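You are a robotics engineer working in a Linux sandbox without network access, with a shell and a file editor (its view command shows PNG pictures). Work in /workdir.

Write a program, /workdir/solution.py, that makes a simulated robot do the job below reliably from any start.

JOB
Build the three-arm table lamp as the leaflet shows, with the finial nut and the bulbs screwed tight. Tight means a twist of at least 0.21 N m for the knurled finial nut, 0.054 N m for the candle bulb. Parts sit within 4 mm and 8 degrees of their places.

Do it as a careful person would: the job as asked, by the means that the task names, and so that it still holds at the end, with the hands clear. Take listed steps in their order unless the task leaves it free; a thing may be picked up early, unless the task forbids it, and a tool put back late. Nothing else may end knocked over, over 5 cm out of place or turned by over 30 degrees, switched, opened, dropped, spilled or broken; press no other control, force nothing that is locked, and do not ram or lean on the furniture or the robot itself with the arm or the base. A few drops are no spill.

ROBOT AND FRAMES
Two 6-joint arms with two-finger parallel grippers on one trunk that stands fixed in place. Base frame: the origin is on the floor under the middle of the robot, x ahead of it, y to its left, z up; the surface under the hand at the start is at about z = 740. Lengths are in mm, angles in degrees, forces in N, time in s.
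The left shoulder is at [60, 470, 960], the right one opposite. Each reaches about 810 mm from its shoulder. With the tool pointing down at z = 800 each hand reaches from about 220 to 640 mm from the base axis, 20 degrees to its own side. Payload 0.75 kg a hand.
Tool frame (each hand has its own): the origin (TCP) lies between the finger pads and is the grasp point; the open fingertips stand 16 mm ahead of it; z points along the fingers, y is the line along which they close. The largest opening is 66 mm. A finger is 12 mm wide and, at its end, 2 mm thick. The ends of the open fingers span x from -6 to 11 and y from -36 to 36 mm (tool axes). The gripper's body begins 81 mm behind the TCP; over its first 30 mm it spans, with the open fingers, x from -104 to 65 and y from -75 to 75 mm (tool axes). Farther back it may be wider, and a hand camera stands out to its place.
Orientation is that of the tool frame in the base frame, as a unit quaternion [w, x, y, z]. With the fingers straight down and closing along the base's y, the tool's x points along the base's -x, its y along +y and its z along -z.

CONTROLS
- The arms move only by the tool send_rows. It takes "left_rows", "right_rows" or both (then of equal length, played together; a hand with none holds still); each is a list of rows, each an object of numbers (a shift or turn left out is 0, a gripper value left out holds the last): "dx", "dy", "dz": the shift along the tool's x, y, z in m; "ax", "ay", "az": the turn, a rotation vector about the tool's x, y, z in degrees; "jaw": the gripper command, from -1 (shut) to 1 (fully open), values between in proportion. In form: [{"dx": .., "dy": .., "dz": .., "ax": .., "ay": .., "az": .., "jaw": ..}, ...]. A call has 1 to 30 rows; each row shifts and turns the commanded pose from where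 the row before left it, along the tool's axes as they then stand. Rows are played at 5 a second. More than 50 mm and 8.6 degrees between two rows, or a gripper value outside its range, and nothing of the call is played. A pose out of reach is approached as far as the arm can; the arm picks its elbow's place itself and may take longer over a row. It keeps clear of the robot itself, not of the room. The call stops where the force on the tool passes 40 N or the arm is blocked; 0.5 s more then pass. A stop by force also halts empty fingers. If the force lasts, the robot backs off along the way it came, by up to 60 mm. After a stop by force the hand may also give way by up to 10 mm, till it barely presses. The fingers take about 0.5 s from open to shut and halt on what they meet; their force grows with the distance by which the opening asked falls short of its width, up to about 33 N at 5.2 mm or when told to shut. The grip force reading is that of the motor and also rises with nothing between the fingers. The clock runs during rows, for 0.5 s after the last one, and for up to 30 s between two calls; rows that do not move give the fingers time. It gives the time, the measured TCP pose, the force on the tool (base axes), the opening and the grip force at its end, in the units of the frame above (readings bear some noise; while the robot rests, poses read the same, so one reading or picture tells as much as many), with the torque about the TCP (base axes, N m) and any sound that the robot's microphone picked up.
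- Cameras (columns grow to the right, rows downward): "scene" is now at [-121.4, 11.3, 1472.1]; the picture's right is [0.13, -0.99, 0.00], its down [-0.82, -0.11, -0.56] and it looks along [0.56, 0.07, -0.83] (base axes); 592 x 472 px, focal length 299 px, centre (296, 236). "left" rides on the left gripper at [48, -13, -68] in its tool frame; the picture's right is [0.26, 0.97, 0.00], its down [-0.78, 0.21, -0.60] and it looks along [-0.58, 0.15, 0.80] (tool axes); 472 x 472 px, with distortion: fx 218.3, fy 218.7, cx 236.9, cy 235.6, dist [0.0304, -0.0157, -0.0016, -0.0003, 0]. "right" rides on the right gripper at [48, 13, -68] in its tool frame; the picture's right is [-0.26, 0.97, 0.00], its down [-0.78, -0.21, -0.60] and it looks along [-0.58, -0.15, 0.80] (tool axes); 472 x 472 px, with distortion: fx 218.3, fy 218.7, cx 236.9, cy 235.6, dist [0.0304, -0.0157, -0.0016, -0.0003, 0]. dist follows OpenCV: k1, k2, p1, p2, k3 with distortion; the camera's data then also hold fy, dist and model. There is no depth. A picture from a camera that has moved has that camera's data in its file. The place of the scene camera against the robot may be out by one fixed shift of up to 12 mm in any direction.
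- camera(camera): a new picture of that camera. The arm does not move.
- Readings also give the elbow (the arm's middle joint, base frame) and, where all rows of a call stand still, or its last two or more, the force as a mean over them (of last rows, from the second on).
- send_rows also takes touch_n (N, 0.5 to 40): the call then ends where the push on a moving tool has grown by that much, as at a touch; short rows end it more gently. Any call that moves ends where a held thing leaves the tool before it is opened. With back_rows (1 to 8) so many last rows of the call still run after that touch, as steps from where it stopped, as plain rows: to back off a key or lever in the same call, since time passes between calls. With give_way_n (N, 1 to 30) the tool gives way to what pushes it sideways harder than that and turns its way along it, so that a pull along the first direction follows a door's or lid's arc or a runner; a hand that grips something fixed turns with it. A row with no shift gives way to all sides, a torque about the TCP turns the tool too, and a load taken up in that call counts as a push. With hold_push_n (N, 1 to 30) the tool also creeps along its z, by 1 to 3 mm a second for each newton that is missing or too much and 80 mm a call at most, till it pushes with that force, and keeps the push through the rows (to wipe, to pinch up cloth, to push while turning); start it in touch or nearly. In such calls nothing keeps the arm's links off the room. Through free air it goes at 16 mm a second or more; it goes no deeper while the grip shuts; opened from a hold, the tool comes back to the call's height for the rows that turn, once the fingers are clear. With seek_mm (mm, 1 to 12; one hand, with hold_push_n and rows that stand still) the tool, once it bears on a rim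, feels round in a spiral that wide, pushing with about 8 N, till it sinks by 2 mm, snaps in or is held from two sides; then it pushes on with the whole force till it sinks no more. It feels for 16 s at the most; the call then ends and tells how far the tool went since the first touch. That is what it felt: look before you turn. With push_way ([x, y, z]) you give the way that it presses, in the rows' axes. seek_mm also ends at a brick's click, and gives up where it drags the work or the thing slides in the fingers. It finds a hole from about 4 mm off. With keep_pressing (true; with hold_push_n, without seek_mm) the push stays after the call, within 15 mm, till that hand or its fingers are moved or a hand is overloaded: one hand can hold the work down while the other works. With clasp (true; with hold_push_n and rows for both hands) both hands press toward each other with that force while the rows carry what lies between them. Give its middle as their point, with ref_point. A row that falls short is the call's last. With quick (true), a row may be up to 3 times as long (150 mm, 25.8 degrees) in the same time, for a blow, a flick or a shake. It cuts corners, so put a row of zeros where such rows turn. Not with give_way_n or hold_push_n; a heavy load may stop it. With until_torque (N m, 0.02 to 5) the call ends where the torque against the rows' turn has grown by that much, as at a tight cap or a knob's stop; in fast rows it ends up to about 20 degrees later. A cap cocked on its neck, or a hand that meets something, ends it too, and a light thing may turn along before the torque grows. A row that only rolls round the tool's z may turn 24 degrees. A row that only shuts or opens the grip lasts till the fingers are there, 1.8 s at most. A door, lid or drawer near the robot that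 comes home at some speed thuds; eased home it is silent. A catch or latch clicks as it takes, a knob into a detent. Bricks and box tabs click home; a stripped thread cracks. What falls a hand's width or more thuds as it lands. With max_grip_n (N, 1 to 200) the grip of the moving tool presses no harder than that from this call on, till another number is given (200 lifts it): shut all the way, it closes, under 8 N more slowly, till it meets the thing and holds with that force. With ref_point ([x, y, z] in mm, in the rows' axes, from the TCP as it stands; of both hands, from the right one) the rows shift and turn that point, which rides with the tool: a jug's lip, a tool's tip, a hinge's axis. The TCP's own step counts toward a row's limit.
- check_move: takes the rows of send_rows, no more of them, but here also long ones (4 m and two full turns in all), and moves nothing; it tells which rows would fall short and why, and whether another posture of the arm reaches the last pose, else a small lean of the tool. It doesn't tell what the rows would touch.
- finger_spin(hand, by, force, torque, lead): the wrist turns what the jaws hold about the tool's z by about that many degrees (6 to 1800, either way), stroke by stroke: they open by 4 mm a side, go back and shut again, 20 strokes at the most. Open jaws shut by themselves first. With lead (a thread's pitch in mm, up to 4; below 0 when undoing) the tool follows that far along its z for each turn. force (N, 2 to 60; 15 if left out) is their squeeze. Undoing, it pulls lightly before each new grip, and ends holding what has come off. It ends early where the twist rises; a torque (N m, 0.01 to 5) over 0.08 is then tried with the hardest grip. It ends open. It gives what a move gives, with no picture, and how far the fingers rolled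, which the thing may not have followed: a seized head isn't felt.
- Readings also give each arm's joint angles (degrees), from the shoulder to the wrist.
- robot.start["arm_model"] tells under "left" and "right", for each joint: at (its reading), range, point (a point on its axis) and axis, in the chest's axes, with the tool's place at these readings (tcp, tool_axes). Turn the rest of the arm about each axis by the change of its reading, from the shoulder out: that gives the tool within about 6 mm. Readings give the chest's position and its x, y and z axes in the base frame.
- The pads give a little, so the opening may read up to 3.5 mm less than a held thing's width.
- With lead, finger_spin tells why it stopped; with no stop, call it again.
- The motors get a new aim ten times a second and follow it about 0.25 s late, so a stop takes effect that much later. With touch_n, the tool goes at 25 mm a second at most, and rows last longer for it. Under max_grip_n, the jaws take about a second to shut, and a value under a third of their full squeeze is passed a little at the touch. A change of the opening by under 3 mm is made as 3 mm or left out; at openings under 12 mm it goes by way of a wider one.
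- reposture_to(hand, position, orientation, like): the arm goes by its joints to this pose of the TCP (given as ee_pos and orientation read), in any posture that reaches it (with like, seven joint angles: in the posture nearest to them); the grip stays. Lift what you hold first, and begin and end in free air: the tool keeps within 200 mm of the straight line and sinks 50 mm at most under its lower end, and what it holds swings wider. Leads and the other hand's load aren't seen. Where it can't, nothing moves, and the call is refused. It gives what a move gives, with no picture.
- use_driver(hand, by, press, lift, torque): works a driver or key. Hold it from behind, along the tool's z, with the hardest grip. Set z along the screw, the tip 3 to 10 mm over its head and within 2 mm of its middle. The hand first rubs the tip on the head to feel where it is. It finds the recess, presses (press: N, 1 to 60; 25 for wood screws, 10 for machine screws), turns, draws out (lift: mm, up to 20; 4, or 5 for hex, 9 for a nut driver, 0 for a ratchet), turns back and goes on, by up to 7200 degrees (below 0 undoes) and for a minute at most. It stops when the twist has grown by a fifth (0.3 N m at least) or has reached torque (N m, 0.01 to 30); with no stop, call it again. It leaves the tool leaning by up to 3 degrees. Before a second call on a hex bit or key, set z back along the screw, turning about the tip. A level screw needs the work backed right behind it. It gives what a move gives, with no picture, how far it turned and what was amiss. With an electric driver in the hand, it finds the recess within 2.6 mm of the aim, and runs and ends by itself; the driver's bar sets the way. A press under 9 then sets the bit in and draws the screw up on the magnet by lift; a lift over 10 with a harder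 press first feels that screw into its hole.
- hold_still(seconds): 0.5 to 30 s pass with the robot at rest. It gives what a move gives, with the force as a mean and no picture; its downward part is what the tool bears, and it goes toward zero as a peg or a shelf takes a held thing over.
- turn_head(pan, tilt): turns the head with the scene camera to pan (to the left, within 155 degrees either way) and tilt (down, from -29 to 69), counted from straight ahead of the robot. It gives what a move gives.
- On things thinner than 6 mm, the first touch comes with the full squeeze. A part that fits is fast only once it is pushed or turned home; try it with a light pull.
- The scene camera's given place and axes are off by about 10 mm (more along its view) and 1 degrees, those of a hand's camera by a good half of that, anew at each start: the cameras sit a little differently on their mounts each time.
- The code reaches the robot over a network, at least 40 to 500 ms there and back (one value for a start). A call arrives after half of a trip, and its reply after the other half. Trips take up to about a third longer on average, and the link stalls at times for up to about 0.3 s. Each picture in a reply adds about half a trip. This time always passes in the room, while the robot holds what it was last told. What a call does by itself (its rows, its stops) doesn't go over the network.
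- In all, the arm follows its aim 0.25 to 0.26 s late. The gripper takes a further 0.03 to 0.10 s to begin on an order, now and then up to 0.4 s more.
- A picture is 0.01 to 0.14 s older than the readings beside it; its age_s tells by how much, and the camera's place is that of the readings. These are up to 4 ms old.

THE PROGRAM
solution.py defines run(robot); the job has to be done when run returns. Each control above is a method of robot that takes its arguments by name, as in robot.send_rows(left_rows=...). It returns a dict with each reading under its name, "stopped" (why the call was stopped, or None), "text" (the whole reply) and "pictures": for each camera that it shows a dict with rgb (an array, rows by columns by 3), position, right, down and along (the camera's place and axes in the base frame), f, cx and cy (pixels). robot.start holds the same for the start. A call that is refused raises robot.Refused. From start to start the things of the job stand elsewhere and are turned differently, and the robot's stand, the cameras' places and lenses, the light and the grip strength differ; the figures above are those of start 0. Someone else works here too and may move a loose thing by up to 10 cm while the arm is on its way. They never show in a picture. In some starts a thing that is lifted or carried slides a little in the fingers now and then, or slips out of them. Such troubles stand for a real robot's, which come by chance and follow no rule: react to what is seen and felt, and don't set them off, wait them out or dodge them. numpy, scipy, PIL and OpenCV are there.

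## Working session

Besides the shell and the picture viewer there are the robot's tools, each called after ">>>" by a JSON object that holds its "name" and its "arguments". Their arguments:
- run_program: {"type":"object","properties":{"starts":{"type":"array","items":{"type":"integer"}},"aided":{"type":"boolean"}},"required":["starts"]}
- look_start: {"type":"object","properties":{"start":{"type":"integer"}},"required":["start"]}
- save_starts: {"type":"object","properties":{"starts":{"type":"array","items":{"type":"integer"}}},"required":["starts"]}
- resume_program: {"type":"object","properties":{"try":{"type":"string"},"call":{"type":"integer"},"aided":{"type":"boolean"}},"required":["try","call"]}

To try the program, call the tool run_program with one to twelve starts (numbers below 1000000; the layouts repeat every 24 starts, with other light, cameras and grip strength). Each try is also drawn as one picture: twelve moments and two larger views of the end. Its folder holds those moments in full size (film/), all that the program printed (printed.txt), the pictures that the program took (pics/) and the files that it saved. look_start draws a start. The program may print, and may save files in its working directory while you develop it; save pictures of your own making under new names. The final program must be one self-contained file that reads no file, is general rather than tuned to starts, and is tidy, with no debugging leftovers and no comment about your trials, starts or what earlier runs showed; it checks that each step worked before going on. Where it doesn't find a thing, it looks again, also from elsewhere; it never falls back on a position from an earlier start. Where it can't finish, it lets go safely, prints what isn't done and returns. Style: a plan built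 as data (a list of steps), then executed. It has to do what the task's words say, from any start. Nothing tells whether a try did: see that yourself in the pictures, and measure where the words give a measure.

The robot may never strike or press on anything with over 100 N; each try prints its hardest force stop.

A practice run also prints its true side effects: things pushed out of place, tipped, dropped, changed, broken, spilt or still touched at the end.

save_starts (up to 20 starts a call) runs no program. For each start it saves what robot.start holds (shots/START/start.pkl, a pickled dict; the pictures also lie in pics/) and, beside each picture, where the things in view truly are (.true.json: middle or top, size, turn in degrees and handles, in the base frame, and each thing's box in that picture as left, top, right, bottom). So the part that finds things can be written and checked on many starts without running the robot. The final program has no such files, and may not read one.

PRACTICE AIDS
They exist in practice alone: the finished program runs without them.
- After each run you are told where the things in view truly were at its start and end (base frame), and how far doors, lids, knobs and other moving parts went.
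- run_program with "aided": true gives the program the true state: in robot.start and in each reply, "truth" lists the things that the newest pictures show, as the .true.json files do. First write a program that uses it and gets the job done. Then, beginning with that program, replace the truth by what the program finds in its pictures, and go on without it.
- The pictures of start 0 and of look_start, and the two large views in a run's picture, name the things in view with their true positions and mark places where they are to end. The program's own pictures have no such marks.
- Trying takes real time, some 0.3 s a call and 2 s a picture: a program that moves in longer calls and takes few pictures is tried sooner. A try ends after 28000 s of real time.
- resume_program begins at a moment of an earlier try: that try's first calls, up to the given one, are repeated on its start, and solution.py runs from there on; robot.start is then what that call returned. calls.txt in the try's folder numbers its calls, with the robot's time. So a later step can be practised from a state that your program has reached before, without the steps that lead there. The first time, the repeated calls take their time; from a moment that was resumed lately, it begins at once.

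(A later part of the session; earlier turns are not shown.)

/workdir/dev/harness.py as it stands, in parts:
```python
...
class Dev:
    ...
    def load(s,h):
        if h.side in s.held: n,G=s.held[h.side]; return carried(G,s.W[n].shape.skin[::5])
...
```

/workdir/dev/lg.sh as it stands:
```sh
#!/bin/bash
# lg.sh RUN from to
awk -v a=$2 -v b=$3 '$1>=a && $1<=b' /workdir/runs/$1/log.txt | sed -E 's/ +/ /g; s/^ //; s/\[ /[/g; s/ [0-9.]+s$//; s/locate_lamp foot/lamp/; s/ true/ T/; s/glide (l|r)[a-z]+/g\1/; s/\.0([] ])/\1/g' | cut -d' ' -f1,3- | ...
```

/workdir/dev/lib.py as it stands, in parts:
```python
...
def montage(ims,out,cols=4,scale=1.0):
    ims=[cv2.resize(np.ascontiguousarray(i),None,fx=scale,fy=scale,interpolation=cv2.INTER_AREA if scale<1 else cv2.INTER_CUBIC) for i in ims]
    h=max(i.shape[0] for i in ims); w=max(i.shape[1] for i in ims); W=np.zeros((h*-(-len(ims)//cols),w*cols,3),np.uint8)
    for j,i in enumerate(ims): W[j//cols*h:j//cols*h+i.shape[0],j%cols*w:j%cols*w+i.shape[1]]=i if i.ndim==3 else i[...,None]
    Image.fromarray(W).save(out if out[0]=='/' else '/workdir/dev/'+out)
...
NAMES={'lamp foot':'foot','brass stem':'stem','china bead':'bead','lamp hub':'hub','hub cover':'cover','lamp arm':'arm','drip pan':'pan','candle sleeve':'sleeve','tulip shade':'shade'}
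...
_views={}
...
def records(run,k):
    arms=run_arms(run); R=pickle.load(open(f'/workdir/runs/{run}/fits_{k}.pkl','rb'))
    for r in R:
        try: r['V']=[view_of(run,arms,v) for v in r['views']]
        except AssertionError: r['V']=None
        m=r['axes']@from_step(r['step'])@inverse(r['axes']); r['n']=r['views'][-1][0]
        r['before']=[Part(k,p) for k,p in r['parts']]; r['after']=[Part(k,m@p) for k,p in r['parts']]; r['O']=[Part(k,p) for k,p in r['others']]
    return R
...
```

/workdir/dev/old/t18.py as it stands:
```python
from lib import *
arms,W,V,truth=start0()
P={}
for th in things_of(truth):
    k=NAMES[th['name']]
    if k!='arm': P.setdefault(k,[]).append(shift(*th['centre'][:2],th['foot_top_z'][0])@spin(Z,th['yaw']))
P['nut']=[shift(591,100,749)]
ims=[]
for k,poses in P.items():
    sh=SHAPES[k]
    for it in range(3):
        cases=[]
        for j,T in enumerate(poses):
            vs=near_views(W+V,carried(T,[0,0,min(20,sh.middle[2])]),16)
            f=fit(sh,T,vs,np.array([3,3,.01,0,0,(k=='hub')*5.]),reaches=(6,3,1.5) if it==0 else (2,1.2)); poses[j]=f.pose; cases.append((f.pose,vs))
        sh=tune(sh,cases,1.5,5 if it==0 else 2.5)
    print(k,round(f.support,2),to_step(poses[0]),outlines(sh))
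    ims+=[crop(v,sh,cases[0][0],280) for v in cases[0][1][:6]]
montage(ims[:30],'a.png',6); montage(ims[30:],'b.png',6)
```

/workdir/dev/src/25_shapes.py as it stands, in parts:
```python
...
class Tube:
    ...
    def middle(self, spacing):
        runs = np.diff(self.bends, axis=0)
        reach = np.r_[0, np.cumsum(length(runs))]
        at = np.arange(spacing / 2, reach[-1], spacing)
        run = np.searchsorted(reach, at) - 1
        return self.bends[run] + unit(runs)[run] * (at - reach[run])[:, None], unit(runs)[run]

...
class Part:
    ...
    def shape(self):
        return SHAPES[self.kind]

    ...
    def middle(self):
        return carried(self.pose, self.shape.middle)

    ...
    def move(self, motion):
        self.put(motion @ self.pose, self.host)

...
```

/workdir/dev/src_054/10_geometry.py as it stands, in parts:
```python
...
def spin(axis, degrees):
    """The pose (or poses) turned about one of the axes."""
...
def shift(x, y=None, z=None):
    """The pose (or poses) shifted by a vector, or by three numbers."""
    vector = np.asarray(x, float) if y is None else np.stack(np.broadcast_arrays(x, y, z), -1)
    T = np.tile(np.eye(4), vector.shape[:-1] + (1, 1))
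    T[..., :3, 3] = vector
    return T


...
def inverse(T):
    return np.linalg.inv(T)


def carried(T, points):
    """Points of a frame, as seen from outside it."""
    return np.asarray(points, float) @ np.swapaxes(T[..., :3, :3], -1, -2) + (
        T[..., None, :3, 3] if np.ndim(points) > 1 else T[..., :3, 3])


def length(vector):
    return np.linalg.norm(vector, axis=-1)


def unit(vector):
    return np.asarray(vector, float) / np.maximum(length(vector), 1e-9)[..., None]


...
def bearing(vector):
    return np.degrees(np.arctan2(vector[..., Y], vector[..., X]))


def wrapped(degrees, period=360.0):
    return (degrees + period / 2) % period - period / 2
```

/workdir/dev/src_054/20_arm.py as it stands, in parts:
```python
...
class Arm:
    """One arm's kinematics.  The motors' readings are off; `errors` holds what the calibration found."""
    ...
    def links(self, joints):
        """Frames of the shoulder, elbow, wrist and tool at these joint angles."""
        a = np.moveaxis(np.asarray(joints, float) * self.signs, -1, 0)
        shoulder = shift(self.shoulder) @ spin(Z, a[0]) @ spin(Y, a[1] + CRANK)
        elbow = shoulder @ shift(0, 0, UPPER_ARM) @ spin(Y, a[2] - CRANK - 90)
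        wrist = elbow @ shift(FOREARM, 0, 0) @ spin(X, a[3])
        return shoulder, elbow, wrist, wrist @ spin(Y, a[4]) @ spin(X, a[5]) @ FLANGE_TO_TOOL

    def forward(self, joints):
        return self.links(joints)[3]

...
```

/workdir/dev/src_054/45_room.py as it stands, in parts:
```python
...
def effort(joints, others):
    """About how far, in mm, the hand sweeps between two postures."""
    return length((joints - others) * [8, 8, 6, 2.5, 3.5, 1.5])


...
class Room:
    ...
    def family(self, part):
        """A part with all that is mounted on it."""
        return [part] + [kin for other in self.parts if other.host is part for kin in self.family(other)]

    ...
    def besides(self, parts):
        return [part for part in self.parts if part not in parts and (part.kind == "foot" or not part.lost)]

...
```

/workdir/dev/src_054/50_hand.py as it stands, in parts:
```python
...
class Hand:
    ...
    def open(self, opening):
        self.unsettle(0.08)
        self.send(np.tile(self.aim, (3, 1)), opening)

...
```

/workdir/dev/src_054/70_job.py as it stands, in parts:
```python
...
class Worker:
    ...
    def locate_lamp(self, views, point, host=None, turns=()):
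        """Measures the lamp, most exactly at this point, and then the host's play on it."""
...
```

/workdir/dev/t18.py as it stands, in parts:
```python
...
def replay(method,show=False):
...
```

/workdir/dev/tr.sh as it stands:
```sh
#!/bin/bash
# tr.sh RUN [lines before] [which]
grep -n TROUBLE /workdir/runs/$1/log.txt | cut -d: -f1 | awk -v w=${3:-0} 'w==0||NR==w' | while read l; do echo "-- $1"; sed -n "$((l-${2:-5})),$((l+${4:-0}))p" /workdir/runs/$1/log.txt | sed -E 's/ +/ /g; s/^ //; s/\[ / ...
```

View /workdir/dev/a.png

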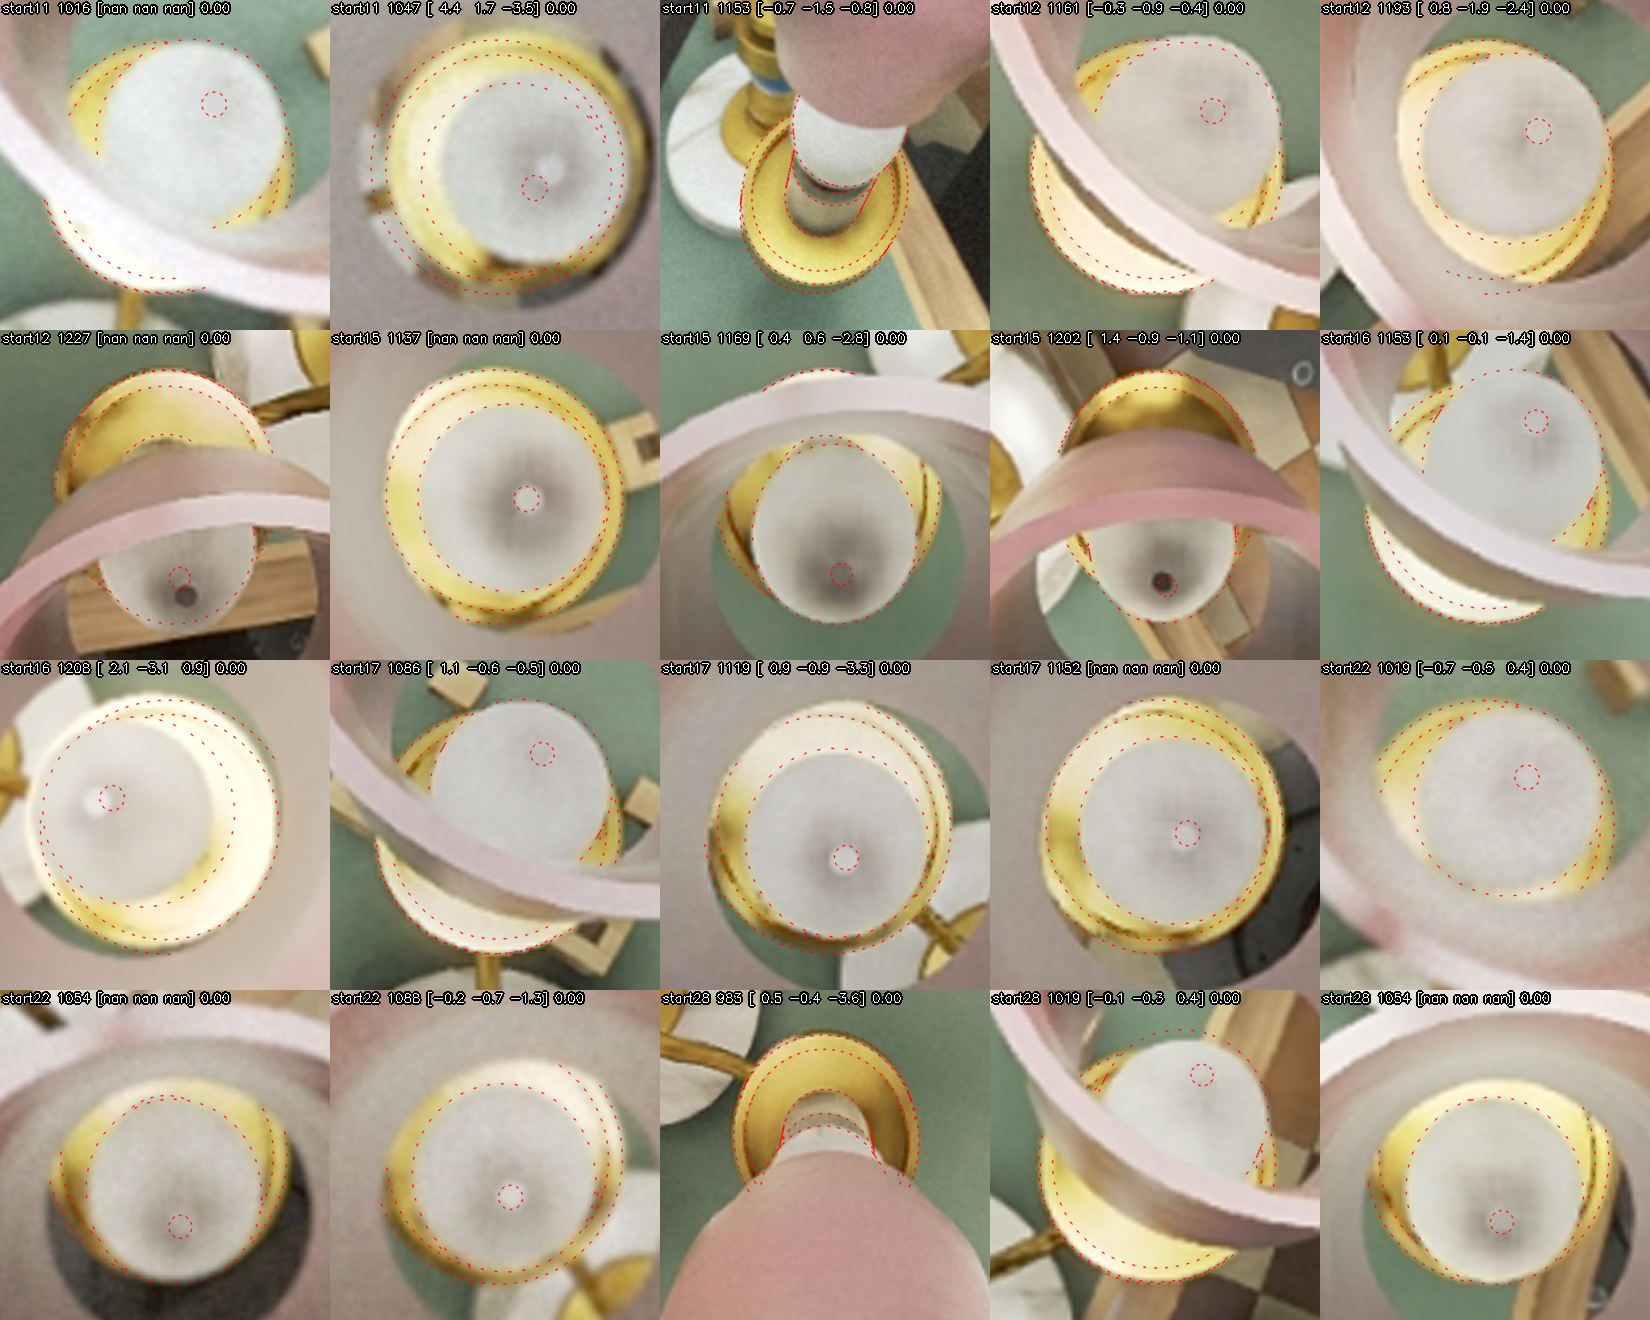

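```bash
cd /workdir/dev; export OPENBLAS_NUM_THREADS=1; cat > t19.py <<'E'
from t18 import *
def make(sp,reach,mid=False,only_last=False):
    def m(job,V,host,sh,seat):
        if len(V)>3 and not mid: return 0
        views=V[:1]+V[1:][-1:]; point=carried(host.pose,[SOCKET,0,100])
        if len(V)<4: job.locate_lamp(views,point)
        fam=job.room.family(host); f=fit(fam,views[-1:] if only_last else views,host.pose,sp,job.room.besides(fam),reach)
        pose=f.motion@host.pose; job.foot.move(shift((pose-host.pose)[:3,3])); host.put(pose,host.host); return f.latest
    m.__name__=f'{sp} {reach} {mid} {only_last}'; return m
for a in [([1.5,1.5,.8,0,.4,1.5],(5,3,1.5,1.2)),([2,2,.8,0,.4,1],(7,4,2,1.2)),([2,2,.8,0,.4,1],(7,4,2,1.2),False,True),([2,2,.8,0,.4,1],(7,4,2,1.2),True,True),([2,2,.8,0,.4,1],(7,4,2,1.2),True,False)]:
    out,ims=replay(make(*a),(2,4)); print(length(out[:,4,:2]).round(1))
montage(ims[:20],'a.png',5)
E
python3 t19.py
```

```text
[1.5, 1.5, 0.8, 0, 0.4, 1.5] (5, 3, 1.5, 1.2) False False n 25 rms [1.2  1.24 1.11 1.09 1.16] max [2.23 2.38 2.03 2.21 2.74] z -0.77 1.41
[nan 2.7 1.3 0.4 1.6 nan nan 1.2 0.8 0.4 0.9 0.3 0.8 nan 0.8 nan 0.7 0.7 0.3 nan 1.3 0.8 nan 2.1 1.1 0.4 1.6 1.2 nan 1.3 1.3 nan 0.7 0.6 nan]
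[2, 2, 0.8, 0, 0.4, 1] (7, 4, 2, 1.2) False False n 25 rms [1.22 1.25 1.11 1.09 1.17] max [2.28 2.35 2.05 2.23 2.78] z -0.77 1.38
[nan 2.8 1.3 0.5 1.6 nan nan 1.1 0.8 0.4 1.  0.3 0.8 nan 0.8 nan 0.7 0.7 0.3 nan 1.2 0.8 nan 2.1 1.1 0.5 1.5 1.2 nan 1.3 1.3 nan 0.7 0.6 nan]
[2, 2, 0.8, 0, 0.4, 1] (7, 4, 2, 1.2) False True n 25 rms [1.22 1.43 1.27 1.33 1.31] max [2.28 4.08 3.18 3.75 3.61] z -0.91 1.57
[nan 2.8 1.3 0.5 1.9 nan nan 1.1 0.9 0.3 1.1 0.2 0.7 nan 1.  nan 0.7 0.8 0.5 nan 1.4 0.8 nan 3.6 1.2 0.6 0.7 1.  nan 1.2 1.3 nan 0.8 0.6 nan]
[2, 2, 0.8, 0, 0.4, 1] (7, 4, 2, 1.2) True True n 25 rms [1.22 1.43 1.27 1.08 1.08] max [2.28 4.08 3.18 2.35 1.94] z -0.91 1.57
[nan 1.4 1.6 1.  1.9 nan nan 0.7 0.7 0.2 1.6 0.5 0.2 nan 1.2 nan 0.6 0.8 0.5 nan 1.  1.4 nan 0.3 1.2 1.2 1.4 1.6 nan 1.1 0.9 nan 0.5 0.6 nan]
[2, 2, 0.8, 0, 0.4, 1] (7, 4, 2, 1.2) True False n 25 rms [1.22 1.25 1.11 0.99 1.16] max [2.28 2.35 2.05 1.99 2.43] z -0.77 1.38
[nan 2.1 1.5 2.4 1.7 nan nan 0.8 0.7 0.4 1.5 0.5 0.6 nan 1.  nan 0.7 0.6 0.5 nan 1.  1.3 nan 0.3 1.4 0.9 1.1 1.5 nan 1.2 0.9 nan 0.5 0.7 nan]
```

```bash
cd /workdir/dev; export OPENBLAS_NUM_THREADS=1; cat > t20.py <<'E'
from lib import *
import lib
res={}
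for run in sorted(glob.glob('/workdir/runs/053_*'))+sorted(glob.glob('/workdir/runs/050_*')):
  run=run.split('/')[-1]; lib._views.clear()
  for k in range(13,19):
    if not os.path.exists(f'/workdir/runs/{run}/fits_{k}.pkl'): continue
    RR=[r for r in records(run,k) if r['who']=='locate_lamp' and r['parts'][0][0]=='arm' and len(r['views'])==2][:2]; kind='pan' if k<16 else 'sleeve'
    for r in RR[1:]:
        fam=r['before']; host=fam[0]; sock=lambda T:carried(T,[SOCKET,0,44])
        held=min([p for p in r['O'] if p.kind==kind],key=lambda p:length(p.middle-sock(host.pose)))
        H=[t for t in r['truth'] if NAMES.get(t['name'])==kind and length(np.array(t['centre'])-held.middle)<15]; A=[t for t in r['truth'] if t['name']=='lamp arm' and length(np.array(t['centre'])-host.middle)<15]
        if not(H and A): continue
        yaw=bearing(host.pose[:3,0]); yaw+=wrapped(A[0]['yaw']-yaw,90); ts=np.array(A[0]['centre'])+(SOCKET-host.shape.middle[0])*spin(Z,yaw)[:3,0]
        err=lambda T:((sock(T)-held.middle)-(ts-np.array(H[0]['centre'])))@spin(Z,yaw)[:3,:2]
        f=fit(fam,r['V'],host.pose,[1.5,1.5,.8,0,.4,1.5],r['O'],(5,3,1.5,1.2)); g=fit(fam,r['V'],host.pose,[1,1,.6,0,.4,1.5],r['O'],(5,3,1.5,1.2))
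        res.setdefault(kind,[]).append([err(r['after'][0].pose),err(f.motion@host.pose),err(g.motion@host.pose)])
for k,E in res.items():
    E=np.array(E); print(k,len(E),'mean',E.mean(0).ravel(),'sd',E.std(0).ravel(),'max',length(E).max(0),'diff max',length(E[:,1]-E[:,0]).max()); print(length(E).T.round(1))
E
python3 t20.py; ./lg.sh 053_start12 1 2000 | grep -n "PECK pan" 
```

```text
pan 39 mean [ 0.2  -0.14  0.16 -0.07  0.2  -0.05] sd [0.99 1.01 0.89 0.85 0.92 0.83] max [3.6  3.81 3.38] diff max 3.1767275942796203
[[1.  0.7 0.9 2.3 2.  0.3 0.2 0.1 3.3 0.6 1.  0.3 3.6 0.2 0.2 0.1 0.9 1.3 0.3 0.6 0.8 1.  0.1 0.9 0.5 0.9 2.3 2.  1.  0.6 0.3 1.3 2.4 1.4 3.4 1.2 1.3 0.8 1. ]
 [1.  0.7 0.7 1.6 2.5 0.3 0.3 0.1 3.2 0.5 1.1 0.3 0.4 0.3 0.2 0.  0.9 1.1 0.3 0.6 0.7 1.1 0.1 0.9 0.5 0.3 2.3 2.  0.6 0.5 0.4 1.3 0.6 1.4 3.8 0.4 1.3 0.8 1. ]
 [1.  0.7 0.8 1.9 2.3 0.3 0.3 0.1 3.3 0.6 1.1 0.4 0.4 0.2 0.2 0.  0.9 1.1 0.3 0.6 0.7 1.1 0.1 0.9 0.5 0.4 2.2 2.  0.6 0.5 0.4 1.3 2.  1.4 3.4 0.4 1.3 0.8 1. ]]
sleeve 39 mean [-0.03  0.02 -0.03  0.02 -0.03  0.02] sd [0.7  0.87 0.68 0.85 0.69 0.86] max [2.31 2.31 2.31] diff max 0.17243966493354534
[[0.6 1.5 1.1 1.  0.8 1.  0.8 0.9 0.8 0.1 0.6 0.3 0.8 0.4 0.9 0.6 1.2 0.4 0.9 0.8 2.3 0.8 0.4 2.2 1.8 1.  1.2 1.4 1.6 0.8 1.8 1.4 2.1 0.9 0.9 1.1 0.1 0.4 0.2]
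 [0.5 1.5 1.  1.  0.8 1.  0.7 0.8 0.8 0.1 0.6 0.3 0.7 0.4 0.9 0.6 1.2 0.4 0.9 0.8 2.3 0.7 0.4 2.2 1.7 0.9 1.2 1.4 1.6 0.8 1.8 1.4 2.  0.9 0.7 1.1 0.1 0.4 0.3]
 [0.6 1.5 1.  1.  0.8 1.  0.7 0.8 0.8 0.1 0.6 0.3 0.8 0.4 0.9 0.6 1.2 0.4 0.9 0.8 2.3 0.7 0.4 2.2 1.7 0.9 1.2 1.4 1.6 0.8 1.8 1.4 2.1 0.9 0.8 1.1 0.2 0.4 0.3]]
700:618 PECK pan [0 0] [0.2 0.1 1.2] False
707:624 PECK pan [-1 -0.8] [-1.7 0.1 -6.8] True
720:636 PECK pan [-0.8 -1.2] [-1.5 0.5 -10] True
737:648 PECK pan [-0.5 -1.2] [0.4 -3 4] False
743:653 PECK pan [-0.8 -1.2] [-0.9 -0 -8.6] True
757:663 PECK pan [1.2 1.2] [2.5 -1 3.3] False
772:670 PECK pan [1.2 1.2] [0 0.9 -5] True
784:681 PECK pan [-0.8 -1.5] [0.3 -2 -0.5] False
791:687 PECK pan [1.5 1.2] [-0.1 0 -6.1] True
811:699 PECK pan [1.8 1.2] [1.7 1.4 -4.7] True
854:731 PECK pan [0 0] [-0.2 0.5 -2.5] False
861:737 PECK pan [-0.2 -1] [-0 -0.3 -7] True
903:768 PECK pan [0 0] [0.6 -0.2 -5.2] True
```

```bash
cd /workdir/dev; ./lg.sh 053_start12 604 652 | grep -v kept | cut -c1-140;  ./lg.sh 053_start12 699 706 | cut -c1-140
```

```text
604 shut left F [1.2 0.4 6.3] w 56.9 31.2
605 note_load pan [0.2 0 0.3 -0.1 0.3 -0.1] sup 0.68/0.68 n220 T [304 142 755] tilt 0 relerr [2 0.3 -2.1]
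606 gl [317 138.5 809.9] miss [1.2 -1 0.1] 0.3 F [1.4 -1.1 -5] w 56.9
607 plan pan held [306.3 138.8 799.1] -> [424.1 -119.8 886.8] left lean 39 camera up cost 2 [0 66]
608 swing left 1 [380.7 -62.6 965.4] [53 33 68 23 48 139] miss [1.9 2.3 -3.3]
609 lamp [0.4 0.6 -0.7 0.1 0.1 0.5] sup 0.32/0.32 n655 T [325 -101 829] tilt 0 err [-0.7 -2.9 -0.4]
609 locate_lamp arm [-0 -0 0 0 0 -1.5] sup 0.07/0.07 n124 T [389 -113 883] tilt 0 relerr [0.4 1.2 -0.8]
610 gl [422.3 -111.5 961.1] miss [-0.7 -1 -1.5] 0.3 F [-9 11 -2.5] w 56.9
611 gl [423.6 -110.8 946.8] miss [0.6 -0.4 -0.8] 0.4 F [10.8 -13.1 0] w 56.9
612 lamp [0.5 0.3 -0.3 0.3 0.2 0.1] sup 0.28/0.42 n1497 T [325 -101 829] tilt 0 err [-0.2 -2.6 0]
612 locate_lamp arm [0.1 -0.2 0 -0 0.1 -1.8] sup 0.25/0.26 n192 T [389 -113 883] tilt 0 relerr [0.2 -0.3 -0.8]
613 gl [424 -113.5 940.5] miss [0.6 -0.7 0.6] 0.3 F [-3.1 4.9 0] w 56.9
614 lamp [-0.3 -0.3 -0.5 0.3 0.1 -0] sup 0.30/0.44 n1479 T [325 -101 829] tilt 0 err [-0.3 -2.8 -0.2]
614 locate_lamp arm [-0 -0 -0 -0 0 -0.1] sup 0.27/0.31 n187 T [389 -113 883] tilt 0 relerr [0.2 -0.4 -0.8]
615 gl [423.8 -113.3 940.6] miss [0.6 0 2.6] 0.2 F [9.5 -12.2 0.7] w 56.9
616 gl [423.5 -113.1 936.4] miss [0.3 0.2 1.2] 0.3 F [8.1 -10.6 -0.3] w 56.9
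617 gl [423.3 -113 935.9] miss [0.2 0.3 3.5] 0.1 F [8.2 -10.6 0.9] w 56.9
618 gl [423.4 -113.2 936] miss [0.3 0.1 6.4] 0.2 F [7.9 -8.5 0.9] w 56.9
618 PECK pan [0 0] [0.2 0.1 1.2] False
619 gl [422.5 -114 948.1] miss [0.3 0 0.3] 0.4 F [-2.7 3.6 -0.5] w 56.9
620 gl [422.4 -113.7 941.4] miss [0.3 0.4 1.6] 0.1 F [10 -12.9 -0.1] w 56.9
621 gl [422 -114 939] miss [-0.2 0 0.4] 0.2 F [2.2 -3.1 2.2] w 56.9
622 gl [422 -113.7 936.5] miss [-0.1 0.3 0.7] 0.1 F [0.5 0 2] w 56.9
623 gl [421.8 -113.5 932] miss [-0.3 0.5 -0.9] 0.2 F [3.7 -2.8 2.2] w 56.9
624 gl [421.5 -113.3 928] miss [-0.7 0.8 -2.1] 0.3 F [-0.6 0.1 2] w 56.9
624 PECK pan [-1 -0.8] [-1.7 0.1 -6.8] True
625 gl [421.4 -112.4 914.9] miss [-0 0.8 2.2] 0.2 F [9.7 -11.3 -0.1] w 56.9
627 gl [422.2 -113.8 905.6] miss [0.8 -0.6 8.4] 0.8 F [0.5 0.1 6] w 56.9
629 gl [420.6 -113.7 950.1] miss [-0.8 -0.5 2.4] 0.2 F [-9.4 10.4 -1.7] w 56.9
630 gl [422.1 -114.5 950.2] miss [-0.3 0 2.5] 0.3 F [-8.9 11.3 -1.7] w 56.9
631 gl [422.6 -114.9 945.6] miss [0.2 -0.4 5.9] 0.2 F [8 -10.7 0.1] w 56.9
632 gl [421.8 -114 942.2] miss [-0.6 0.6 -0.7] 0.3 F [7.7 -10.5 -0.5] w 56.9
633 gl [421.2 -113.3 939.8] miss [-1.2 1.2 -0.3] 0.3 F [5.6 -6.5 -0.9] w 56.9
634 gl [422 -114.2 938.1] miss [-0.4 0.3 0.8] 0.3 F [-8.5 9.8 -0.9] w 56.9
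635 gl [421.9 -113.3 935.4] miss [-0.5 1.2 0.9] 0.4 F [5.9 -6 -0.3] w 56.9
636 gl [421.6 -112.9 924.8] miss [-0.8 1.6 -6.8] 0.7 F [4.5 -4.5 1.2] w 56.9
636 PECK pan [-0.8 -1.2] [-1.5 0.5 -10] True
637 gl [421.9 -111.8 914.6] miss [0.3 0.9 1.8] 0.4 F [10.1 -14.8 -0.5] w 56.9
639 gl [422.3 -112.7 905.1] miss [0.7 0.1 7.9] 1 F [1.2 -1.1 6.3] w 56.9
641 gl [420.6 -112.7 947.8] miss [-1.1 0.1 0.1] 0.2 F [-8.7 10.8 -1.8] w 56.9
642 gl [422.1 -114.3 948.3] miss [-0.5 0.2 0.5] 0.2 F [-8.3 10.1 -1.6] w 56.9
643 lamp [0.2 0.3 -0.5 0.3 0.1 0] sup 0.30/0.42 n1508 T [326 -101 829] tilt 0 err [-1.1 -2.5 -0.2]
643 locate_lamp arm [0 -0 0 -0 0.2 -0.5] sup 0.26/0.23 n192 T [390 -113 883] tilt 0 relerr [0.1 -0.9 -0.9]
644 gl [422.7 -114.4 940.7] miss [-0.2 0.5 1.1] 0.3 F [-4.5 6.3 -0.1] w 56.9
645 lamp [0 0.6 -0.3 0.3 0.1 0.3] sup 0.30/0.43 n1483 T [326 -101 829] tilt 0 err [-1.2 -2.5 -0]
645 locate_lamp arm [0.2 0 0 -0 0.1 -0.2] sup 0.28/0.28 n185 T [390 -113 883] tilt 0 relerr [0.3 -0.7 -0.9]
646 gl [423.4 -116.3 939.2] miss [0.4 -1.6 1.5] 0.5 F [-0.2 1.5 1.3] w 56.9
647 gl [423.2 -114.8 938.7] miss [0.2 -0.1 3.7] 0.5 F [2.6 -4.1 -0.1] w 56.9
648 gl [423.9 -116.3 938.5] miss [0.8 -1.6 6.4] 0.9 F [2 -3 8.5] w 56.9
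648 PECK pan [-0.5 -1.2] [0.4 -3 4] False
649 gl [423.4 -115.7 945.2] miss [0.6 -1.1 -2.5] 0.3 F [-9.3 11.3 -1.8] w 56.9
650 gl [422.9 -114.3 938.2] miss [0.1 0.4 -1.5] 0.4 F [10.6 -13.2 0.4] w 56.9
651 gl [423.1 -113.7 936.1] miss [0.3 1 0.7] 0.4 F [0 -0.1 3] w 56.9
652 gl [423.3 -113.2 932.9] miss [0.5 1.5 0.3] 0.5 F [-1.4 3 2.6] w 56.9
699 gl [424.2 -108.2 927.2] miss [-0 0.1 -0.1] 0 F [-7 6.9 0.2] w 56.9
699 PECK pan [1.8 1.2] [1.7 1.4 -4.7] True
700 gl [425 -107.8 910.5] miss [0.8 0.4 0.6] 0.4 F [1.4 -2 1.1] w 56.9
701 kept pan 0.91 417
702 gl [425.2 -108.4 901.5] miss [1 -0.1 7.1] 0.9 F [-1.8 4.3 7.1] w 56.9
703 kept pan 0.75 417
704 gl [424.9 -108.9 901.1] miss [-0 -0.3 -0.1] 0.4 F [1.1 0.8 2.4] w 56.9
706 gl [420.6 -66.5 926.4] miss [-0.4 0.2 -0.4] 0.4 F [6.8 -6.4 -2.9] w 66.1
```

```bash
cd /workdir/dev; python3 st.py 050 053 | tail -16; grep -h "confirm shade" /workdir/runs/05[03]*/log.txt | sed -E 's/ +/ /g' | cut -d' ' -f2,6-14 | cut -c1-80; ./tr.sh 053_start12 6 2 8; ./tr.sh 053_start18 5 2 6
```

```text
050_27 404 2.5 -6.4 [ -2.4  -2.4 -13.5] twist 0.01 caught
050_28 372 0.9 -0.9 [ -0.3   0.8 -14.3] twist 0.05 caught
050_31 468 0.7 -0.6 [ -4.4  -6.6 -16.5] twist 0.04 caught
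053_11 425 0.3 -0.9 [ -1.1  -2.  -16.9] twist 0.04 caught
053_12 422 1.7 -3.1 [ -0.4  -0.2 -14.8] twist 0.04 caught
053_15 513 2.3 -3.6 [ -3.5   3.8 -15.3] twist 0.04 caught
053_16 463 1.4 -0.7 [ -3.9  -5.7 -16.3] twist 0.05 caught
053_17 452 0.6 -5.4 [ -3.5  -4.8 -16.5] twist 0.08 caught
053_18 527 3.5 -2.0 [ -5.5   9.3 -17.2] twist 0.08 NOT
053_18 539 4.0 -14.8 [  0.9  -1.6 -18.4] twist 0.03 NOT
053_18 551 4.2 -7.1 [  5.8  -9.8 -20.7] twist 0.08 NOT
053_22 384 1.4 -3.5 [  2.7   4.3 -14.8] twist 0.04 caught
053_27 423 0.9 -2.3 [ -0.7  -0.7 -14.8] twist 0.03 caught
053_28 378 1.0 2.9 [ -0.9  -2.5 -15.4] twist 0.02 caught
053_8 414 1.1 -6.7 [ -2.7  -4.1 -16.1] twist 0.02 caught
['050_24:606 15', '050_31:582 15', '053_12:874 14', '053_15:1029 17', '053_16:236 18', '053_16:618 22', '053_16:1190 25', '053_17:899 14', '053_18:554 36', '053_18:556 20', '053_18:678 15', '053_18:682 23', '053_18:860 25', '053_18:862 16', '053_8:820 18']
997 [ 0.1 1.8 1.1 1.3 -1.6 0.0] sup 0.50
2537 0.6 0.1 0.5 0.1 0.0] sup 0.47 true [
2607 0.2 0.2 -1.8 0.7 -0.6 -0.0] sup 0.41 true
2256 -0.5 0.3 0.7 -1.5 -0.0] sup 0.40 true [
2373 1.2 -1.0 -1.8 0.2 -1.2 0.0] sup 0.38 true
2443 0.6 0.0 0.2 -0.0 -0.6 0.0] sup 0.36 true
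2142 1.2 0.3 -0.5 0.1 -1.6 0.0] sup 0.47 true
2201 -1.2 0.3 2.0 -1.1 0.0] sup 0.56 true [
2262 0.8 -0.2 -0.9 -0.0 -0.5 -0.0] sup 0.31 true
2426 0.8 0.3 0.1 0.2 -0.7 0.0] sup 0.34 true
2479 0.3 2.1 0.4 -0.6 0.0] sup 0.42 true [261.0
2529 1.3 0.1 -0.0 -0.0 -1.2 0.0] sup 0.52 true
2262 1.2 1.2 0.9 0.0 0.0] sup 0.38/0.38 n224 true
2447 0.1 -0.8 -0.0 -0.4 -0.4 -0.0] sup 0.30/0.30 n207
2503 0.4 0.1 -0.7 -1.4 1.1 -0.0] sup 0.41/0.41 n171
2575 0.3 0.1 -2.8 1.2 -1.2 -0.0] sup 0.31/0.31 n218
2635 0.1 -1.7 -0.7 -0.1 0.3 -0.0] sup 0.39/0.39 n236
2703 -1.5 0.9 -1.1 -0.2 0.0] sup 0.53/0.53 n201 true
2458 0.6 0.6 0.3 0.5 -0.5 0.0] sup 0.31/0.31 n210
2514 0.4 0.2 0.4 0.8 0.0] sup 0.54/0.54 n154 true
2577 0.6 2.0 -0.8 0.1 0.0] sup 0.57/0.57 n212 true
2802 1.2 -1.2 1.2 0.2 0.0] sup 0.36/0.36 n224 true
2944 0.3 -0.3 1.1 0.2 0.8 0.0] sup 0.12/0.12 n208
2608 1.1 0.3 -0.4 0.6 -1.2 0.0] sup 0.38/0.38 n225
2674 0.1 0.6 -1.0 0.2 -1.4 -0.0] sup 0.36/0.36 n154
2745 0.5 0.5 -1.6 -0.2 0.1 -0.0] sup 0.31/0.31 n175
2425 0.5 -0.2 0.4 0.4 -0.0] sup 0.33/0.33 n230 true
2490 1.6 0.3 -0.3 0.2 -1.4 0.0] sup 0.40/0.40 n149
2564 0.2 -0.2 -3.8 1.2 -0.8 0.0] sup 0.36/0.36 n138
999 [ 0.1 -1.4 0.0 -1.4 -0.2 -0.0] sup 0.67/0.67
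2181 0.5 0.9 -0.2 0.9 -0.4 -0.0] sup 0.45/0.45 n225
2240 0.8 0.8 0.4 0.7 -0.7 0.0] sup 0.52/0.52 n150
2254 0.5 0.9 -0.7 2.5 -1.3 -0.0] sup 0.33/0.33 n223
2314 0.2 -0.5 -1.8 -0.2 -0.9 -0.0] sup 0.31/0.31 n213
2367 -0.1 -1.5 0.3 -0.1 -0.0] sup 0.43/0.43 n138 true
-- 053_start12
223 locate hub [0.6 0 -0.1 0 0.2 0] sup 0.42/0.39 n392 T [334 53 762] tilt 0 relerr [1 -0.1 0.7]
224 gr [331.9 48.2 774] miss [1.4 0.3 1.2] 0.4 F [-2.4 -4.7 3.1] w 65.7
225 shut right F [-4.1 -8.6 3.3] w 54.5 30.5
226 note_load hub [-0.1 -0.1 0.1 0.1 0.2 0] sup 0.39/0.39 n139 T [334 53 762] tilt 0 relerr [1.8 -0.3 0.5]
226 kept hub 0.92 220
227 STOPPED stopped in row 14 (right hand): the held thing left the tool; the commanded pose is now the measured one
227 TROUBLE the right hand was stopped: stopped in row 14 (right hand): the held thing left the tool; the commanded pose is now the measured
227 SEARCH hub [333.3 50.1 805.7]
229 swing right 1 [294.5 -473 1079.9] [-1 -23 109 2 93 -1] miss [-3.4 -0.1 -1.8]
230 swing left 1 [331 67.7 953.6] [48 14 98 24 50 120] miss [-2.3 -3.4 -2.7]
232 swing left 1 [259.9 91.4 940.7] [62 16 92 -2 73 29] miss [0.6 -1.5 1.7]
234 swing left 1 [332 135 938.6] [51 17 90 -1 74 -43] miss [-1.3 -0.6 -0.4]
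236 swing left 1 [407.2 91.9 937.5] [47 34 63 -2 84 -106] miss [-0.1 -1 -1.5]
239 swing left 1 [261.8 7.5 941.3] [66 31 67 -2 82 92] miss [2.5 0.1 2.3]
240 FOUND hub [326.2 43.2 760.8] [0 0 1] T [326 46 762] tilt 0 relerr [1.4 -0.5 -0.4]
-- 053_start18
126 gl [320.5 129.1 770.9] miss [0.9 0.1 -0.3] 0.3 F [-1.9 2.9 1.6] w 55.6
127 shut left F [-2.2 4.4 4.1] w 39.6 22.9
128 note_load bead [0.2 0 -0.3 -0 0 0] sup 0.17/0.17 n73 T [316 128 764] tilt 0 relerr [1.2 1.4 -0.6]
128 kept bead 0.47 25
129 STOPPED stopped in row 13 (left hand): the held thing left the tool; the commanded pose is now the measured one
129 TROUBLE the left hand was stopped: stopped in row 13 (left hand): the held thing left the tool; the commanded pose is now the measured o
129 SEARCH bead [320.8 128.3 808.8]
130 swing left 1 [331.3 145 958.1] [36 12 100 33 68 85] miss [0.1 -1.5 1.8]
132 swing left 1 [277.8 202.3 939.1] [51 2 112 0 67 -7] miss [-0.2 -0.1 0.1]
134 swing left 1 [236.1 129.4 937.9] [63 9 103 0 70 65] miss [0.8 1.1 -1.1]
136 swing left 1 [276.9 54.2 937.9] [62 25 79 0 77 124] miss [-1.1 -0 -1.1]
138 swing left 1 [208 61.6 910.7] [77 22 90 -15 74 114] miss [1.3 -0.8 0.3]
```

```bash
cd /workdir/dev; for x in 16:236 16:618 16:1190 8:820 15:1029 17:899 12:874; do r=${x%:*}; n=${x#*:}; echo "-- $x"; ./lg.sh 053_start$r $((n-3)) $((n+2)) | grep -E "swing| g[lr] " | cut -c1-110; done
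```

```text
-- 16:236
234 swing left 1 [299.4 460.7 1084.2] [0 -23 108 1 94 -1] miss [-2.5 -3.1 1.2]
236 swing right 3 [330 35.3 814.4] [65 46 67 -9 56 -151] miss [4 -7.9 -15.3]
238 gr [333.5 49.2 794.2] miss [0.6 -0.1 -1.9] 0.4 F [-0.2 -1.6 1] w 43.6
-- 16:618
616 swing left 1 [301.6 461.8 1086.1] [0 -23 108 1 94 0] miss [-0.2 -2 3.1]
618 swing right 3 [334.1 77.3 803.6] [70 50 65 -28 46 -124] miss [4.4 -10.1 -18.9]
620 gr [345.8 96.4 790.7] miss [0.5 -0 -1.3] 0.4 F [-3.9 -8.3 2.4] w 65.9
-- 16:1190
1188 swing left 1 [301.6 463.4 1084.4] [-1 -23 108 1 93 -1] miss [-0.3 -0.4 1.5]
1190 swing right 3 [327.7 92.2 830.8] [74 52 59 -39 54 -107] miss [6.9 -9.7 -21.5]
1192 gr [340.9 108.1 821] miss [-0.7 -1.3 -3.2] 0.6 F [-3.7 -9.5 0.7] w 65.5
-- 8:820
819 swing left 1 [303.1 472.9 1084.6] [-1 -23 109 1 94 -1] miss [-3 0.3 1.2]
820 swing right 1 [615.8 -369.2 820.4] [-1 48 67 38 64 -108] miss [-5.2 13.6 -11.3]
822 gr [625.5 -363.4 805.4] miss [2.1 0.4 3.4] 0.5 F [1.8 -0.5 2] w 41.5
-- 15:1029
1028 swing left 1 [307.5 467.8 1084.3] [0 -23 109 1 94 -1] miss [-1.8 -1.7 0.9]
1029 swing right 1 [615.3 -334.9 821] [4 66 31 30 92 168] miss [-2 13.1 -10.4]
1031 gr [610.9 -331.3 800.7] miss [-0.5 0.6 -0.8] 0.3 F [15 1.7 -2.6] w 49.4
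-- 17:899
896 gl [428.9 73.2 1011.8] miss [-2.2 1.4 2.5] 0.2 F [8.7 -8.2 2.9] w 65.8
898 swing left 1 [304.9 473.2 1083.9] [0 -23 108 0 94 0] miss [-2.5 -1.2 2.3]
899 swing right 1 [648.2 -307.5 823.5] [14 43 77 11 31 -5] miss [-3.4 10.8 -9]
901 gr [667.8 -308.6 801] miss [-0.9 1.9 -1.3] 0.3 F [-7.1 -1.7 1.4] w 49.6
-- 12:874
873 swing left 1 [301.1 464.7 1078.6] [-1 -23 110 1 93 -1] miss [-4.6 -1.4 -4.1]
874 swing right 1 [567.6 -383.1 819.5] [-4 46 74 42 71 -130] miss [-5 12.3 -5.1]
876 gr [571.7 -373.4 798.6] miss [-0.2 -0.3 -0.4] 0.5 F [-0.5 -0.6 3.4] w 49.3
```

```bash
cd /workdir/dev; export OPENBLAS_NUM_THREADS=1; cat > t21.py <<'E'
from lib import *
for run in sorted(glob.glob('/workdir/runs/053_*')):
    M=pickle.load(open(run+'/moves.pkl','rb'))
    for side in ('left','right'):
        a=Arm(side); m=[x for x in M if x['side']==side and x['free'] and x['n']<1230 and not(run.endswith('18') and x['n']>520)]
        if len(m)<25: continue
        q=np.array([x['m1'] for x in m]); lag=np.array([x['aim1']-x['m1'] for x in m]); way=np.array([x['way1'] for x in m]); s,e,w,t=a.links(q)
        out=unit((w[:,:3,3]-a.shoulder)*[1,1,0]); st=np.sum((w[:,:3,3]-a.shoulder)*out,1); el=np.sum((w-e)[:,:3,3]*out,1); hd=np.sum((t-w)[:,:3,3]*out,1); T=np.array([x['n'] for x in m])/1000
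        o=f'{run[-7:]} {side[0]} {len(m):3d}'
        for j,A in ((0,np.c_[st*0+1,way[:,0],T-.5]),(1,np.c_[st*0+1,way[:,1]*st*.0017,(st-450)/100,hd/100,T-.5]),(2,np.c_[st*0+1,way[:,2]*.3,(el-280)/100,hd/100,T-.5])):
            c=np.linalg.lstsq(A,lag[:,j],rcond=None)[0]; o+=f' | {c.round(2)} {np.std(A@c-lag[:,j]):.2f}'
        print(o)
M=pickle.load(open('/workdir/runs/053_start16/moves.pkl','rb'))
for x in M:
    if x['side']=='right' and (205<x['n']<240 or 1185<x['n']<1195 or 570<x['n']<622) and x['free']: print(x['n'],x['m1'].round(),'miss',(x['m1']+x['trim']-x['target']).round(2),'lag',(x['aim1']-x['m1']).round(2),x['way1'][:3],x['lag0'][[0,1,2,7,8]].round(2))
E
python3 t21.py | cut -c1-210
```

```text
start11 l 167 | [-0.02  0.08 -0.14] 0.16 | [-0.53  1.   -0.4  -0.18 -0.03] 0.24 | [0.27 0.93 0.26 0.11 0.03] 0.50
start11 r 143 | [ 0.07  0.12 -0.09] 0.25 | [-0.28  0.91 -0.26 -0.04  0.08] 0.23 | [ 0.03  1.09  0.04  0.04 -0.07] 0.36
start12 l 134 | [ 0.19  0.08 -0.04] 0.21 | [-0.58  0.94 -0.36 -0.22 -0.21] 0.26 | [0.36 0.92 0.47 0.42 0.83] 0.62
start12 r 182 | [0.05 0.06 0.11] 0.26 | [-0.21  0.98 -0.22 -0.09  0.36] 0.33 | [-0.18  1.05 -0.18  0.13 -0.49] 0.31
start15 l 251 | [-0.04  0.1  -0.07] 0.12 | [-0.65  0.99 -0.43 -0.21  0.07] 0.22 | [ 0.23  1.42  0.27  0.17 -0.17] 0.44
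start15 r  91 | [ 0.13  0.04 -0.11] 0.34 | [-0.32  1.01 -0.28  0.05 -0.06] 0.30 | [-0.11  0.95  0.08  0.08  0.17] 0.47
start16 l 163 | [ 0.03  0.08 -0.03] 0.16 | [-0.57  1.   -0.39 -0.02  0.04] 0.21 | [ 0.26  0.8   0.18 -0.08  0.05] 0.40
start16 r 179 | [-0.06  0.16  0.01] 0.22 | [-0.88  1.02 -0.38 -0.2   0.08] 0.21 | [-0.09  0.87 -0.11 -0.15 -0.  ] 0.30
start17 l 173 | [-0.01  0.09 -0.12] 0.12 | [-0.68  1.03 -0.43 -0.11  0.05] 0.21 | [ 0.3   1.02  0.3   0.02 -0.01] 0.40
start17 r 143 | [ 0.08  0.11 -0.14] 0.28 | [-0.33  0.94 -0.28 -0.04  0.09] 0.22 | [ 0.05  0.62  0.06 -0.07 -0.09] 0.39
start18 l 118 | [-0.1   0.15 -0.22] 0.13 | [-0.39  0.99 -0.31 -0.19  0.28] 0.18 | [-0.12  1.22  0.03  0.1  -0.52] 0.32
start18 r  63 | [ 0.08  0.04 -0.42] 0.31 | [-0.27  1.01 -0.25  0.13 -0.03] 0.23 | [ 0.51  0.63  0.21 -0.05  1.69] 0.35
start22 l 120 | [ 0.04  0.09 -0.12] 0.20 | [-0.55  1.08 -0.38 -0.08 -0.02] 0.22 | [0.27 1.3  0.29 0.09 0.13] 0.46
start22 r 167 | [ 0.02  0.09 -0.07] 0.22 | [-0.39  0.99 -0.24  0.1   0.12] 0.22 | [ 0.07  0.95 -0.09 -0.07 -0.12] 0.31
start27 l  57 | [ 0.08  0.07 -0.05] 0.16 | [-0.54  1.05 -0.45 -0.12  0.16] 0.25 | [0.35 0.91 0.29 0.28 0.55] 0.43
start27 r 118 | [-0.2   0.13 -0.9 ] 0.57 | [ 0.27  1.18 -0.23  0.38  2.33] 0.83 | [-0.61  1.57  0.4  -0.25 -2.09] 0.76
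start28 l  76 | [ 0.03  0.08 -0.17] 0.17 | [-0.56  1.07 -0.31 -0.14  0.06] 0.22 | [ 0.2   0.81  0.13  0.24 -0.05] 0.44
start28 r 201 | [-0.01  0.16 -0.05] 0.19 | [-0.37  0.96 -0.3  -0.13  0.01] 0.22 | [ 0.14  1.03  0.02  0.07 -0.09] 0.38
_start8 l 151 | [ 0.04  0.12 -0.12] 0.19 | [-0.56  0.96 -0.35 -0.14 -0.05] 0.24 | [ 0.33  0.68  0.27  0.15 -0.02] 0.43
_start8 r 154 | [ 0.06  0.12 -0.12] 0.24 | [-0.31  0.95 -0.26 -0.02 -0.  ] 0.21 | [-0.06  1.13 -0.09 -0.09 -0.03] 0.35
211 [  33.   36.   90.   53.   58. -110.] miss [ 0.16 -0.09 -0.03 -0.04 -0.17  0.31] lag [-0.02 -1.73  0.24  0.95  0.46 -0.27] [-1. -1.  1.] [ 0.25 -0.97 -0.09  1.06  0.97]
213 [  0. -23. 108.   1.  94.  -0.] miss [ 0.57 -1.03  0.17  0.67  0.1  -0.13] lag [-0.56 -0.31  0.08  0.26  0.3   0.  ] [-1. -1.  1.] [ 0.12 -0.91 -0.03  1.05  0.98]
236 [  64.   46.   67.   -9.   56. -151.] miss [-0.48  1.43  0.16 -0.74  0.33 -0.05] lag [-0.06 -0.41 -0.07  1.32 -0.3   0.04] [-1.  1.  1.] [-0.43  0.06 -0.19  1.05  0.98]
238 [  64.   50.   64.   -8.   53. -151.] miss [-0.06  0.25 -0.11  0.02 -0.1   0.33] lag [ 0.21 -0.58 -0.56  1.25 -0.16 -0.29] [ 1.  1. -1.] [ 0.04 -1.26 -0.38  1.    0.98]
579 [  52.   37.   62.   -0.   81. -127.] miss [ 0.06  0.11 -0.07 -0.04 -0.04 -0.12] lag [-0.06 -2.06  0.07  0.98 -0.16 -0.42] [ 1. -1.  1.] [-0.14 -1.07 -0.31  0.97  0.98]
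592 [ 52.  20.  80.  -1.  65. -82.] miss [-0.02 -0.05 -0.1  -0.28  0.21  0.28] lag [-0.31 -1.89  0.15  0.96 -0.36 -0.3 ] [-1. -1.  1.] [-0.19 -1.18 -0.24  0.98  0.98]
594 [  0. -23. 108.   1.  93.  -0.] miss [ 0.3  -1.15 -0.03  0.58 -0.34 -0.03] lag [-0.62 -0.39  0.14  0.63  0.34 -0.21] [-1. -1.  1.] [-0.18 -1.14 -0.2   0.98  0.98]
618 [  70.   50.   65.  -28.   46. -124.] miss [-0.58  1.34  0.87 -0.67 -0.1   0.04] lag [-0.03 -0.37 -1.31  1.34  0.1  -0.26] [-1.  1. -1.] [-0.47 -0.02 -0.13  1.07  0.98]
620 [  69.   55.   58.  -26.   46. -125.] miss [-0.05  0.4  -0.66  0.34  0.58 -0.31] lag [ 0.02 -0.7  -0.52  0.96 -0.58 -0.35] [-1.  1. -1.] [ 0.09 -1.03 -0.84  0.77  1.1 ]
1190 [  74.   52.   59.  -39.   54. -107.] miss [-0.77  1.73  0.56 -0.42  0.07 -0.59] lag [-0.02 -0.62 -0.94  1.14 -0.16  0.19] [-1.  1. -1.] [-0.64  0.07 -0.11  1.11  0.89]
1192 [  73.   56.   53.  -37.   53. -108.] miss [-0.05  0.22 -0.03  0.5   0.21 -0.27] lag [ 0.   -0.54 -0.84  0.62 -0.42  0.06] [-1.  1. -1.] [ 0.1  -1.17 -0.58  0.88  0.94]
1194 [  72.   60.   49.  -37.   53. -109.] miss [-0.04  0.33 -0.45  0.    0.43 -0.09] lag [ 0.02 -0.75 -0.44  0.49 -0.73  0.03] [-1.  1. -1.] [ 0.12 -1.27 -0.58  0.86  0.95]
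```

```bash
cd /workdir/dev; export OPENBLAS_NUM_THREADS=1; cat > t22.py <<'E'
from lib import *
DATA=[]
for run in sorted(glob.glob('/workdir/runs/053_*')):
    M=pickle.load(open(run+'/moves.pkl','rb'))
    for side in ('left','right'):
        m=[x for x in M if x['side']==side and x['n']<1230 and not(run.endswith('18') and x['n']>520) and not(run.endswith('27') and x['n']>619)]
        DATA.append((run[-2:],side,m))
def geo(a,q):
    s,e,w,t=a.links(q); out=unit((w[:3,3]-a.shoulder)*[1,1,0]); return (w[:3,3]-a.shoulder)@out,(w-e)[:3,3]@out,(t-w)[:3,3]@out
def play(cols,prior,sd,name):
    E=[]; big=[]
    for run,side,m in DATA:
        a=Arm(side); lag=np.r_[np.zeros(6),np.ones(6),prior]; D=np.diag([.5]*6+[.25]*6+sd)**2; n=len(lag)
        for x in m:
            e=effort(x['m0'],x['m1']); d=min(.025+.03*e/34*x['speed'],.4); D+=np.diag([d]*6+[d/10]*(n-6))**2
            if not x['free']: continue
            q=x['m1']; st,el,hd=geo(a,q); H=np.c_[np.eye(6),np.diag(x['way1']*[.08,.0017*st,.3,.1,.15,.15]),cols(q*a.signs,st,el,hd)*a.signs[:,None]]
            r=x['aim1']-q-H@lag; G=D@H.T@inverse(H@D@H.T+JITTER); lag+=G@np.clip(r,-1.5,1.5); D-=G@H@D
            E.append((length((a.forward(q+r)-a.forward(q))[:3,3]),e,*r))
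    E=np.array(E); far=E[:,1]>300; print(name,'far',np.percentile(E[far,0],[50,90,99,100]).round(1),E[far,2:].std(0).round(2),'near',np.percentile(E[~far,0],[50,90,99]).round(2))
e=np.eye(6)
play(lambda q,st,el,hd:np.zeros((6,0)),[],[],'old')
play(lambda q,st,el,hd:np.c_[e[1]*-.0033*(st-310)],[1],[.25],'st')
play(lambda q,st,el,hd:np.c_[e[1]*-.0033*(st+.3*hd-310)],[1],[.25],'st+hd')
play(lambda q,st,el,hd:np.c_[e[1]*-.0033*(st-310),e[0]*(q[0]-35)*.005],[1,0],[.25,1],'st,q1')
play(lambda q,st,el,hd:np.c_[e[1]*-.0033*(st-310),e[0]*(q[0]-35)*.005,e[1]*hd*-.001,e[2]*(el-280)*.002],[1,0,1,.5],[.25,1,1,1],'st,q1,hd,el')
E
python3 t22.py
```

```text
old far [ 3.3  7.6 12.5 23.7] [0.46 0.56 0.5  0.63 0.36 0.53] near [1.75 3.57 6.15]
st far [ 3.2  6.5 12.1 14.9] [0.46 0.32 0.5  0.63 0.36 0.53] near [1.67 3.36 5.92]
st+hd far [ 3.1  6.6 12.6 14.9] [0.46 0.32 0.5  0.63 0.36 0.53] near [1.66 3.33 5.94]
st,q1 far [ 3.5  6.7 10.4 15.1] [0.38 0.32 0.5  0.63 0.36 0.53] near [1.68 3.4  5.91]
st,q1,hd,el far [ 3.4  6.9 11.3 15.2] [0.38 0.32 0.5  0.63 0.36 0.53] near [1.7  3.4  5.88]
```

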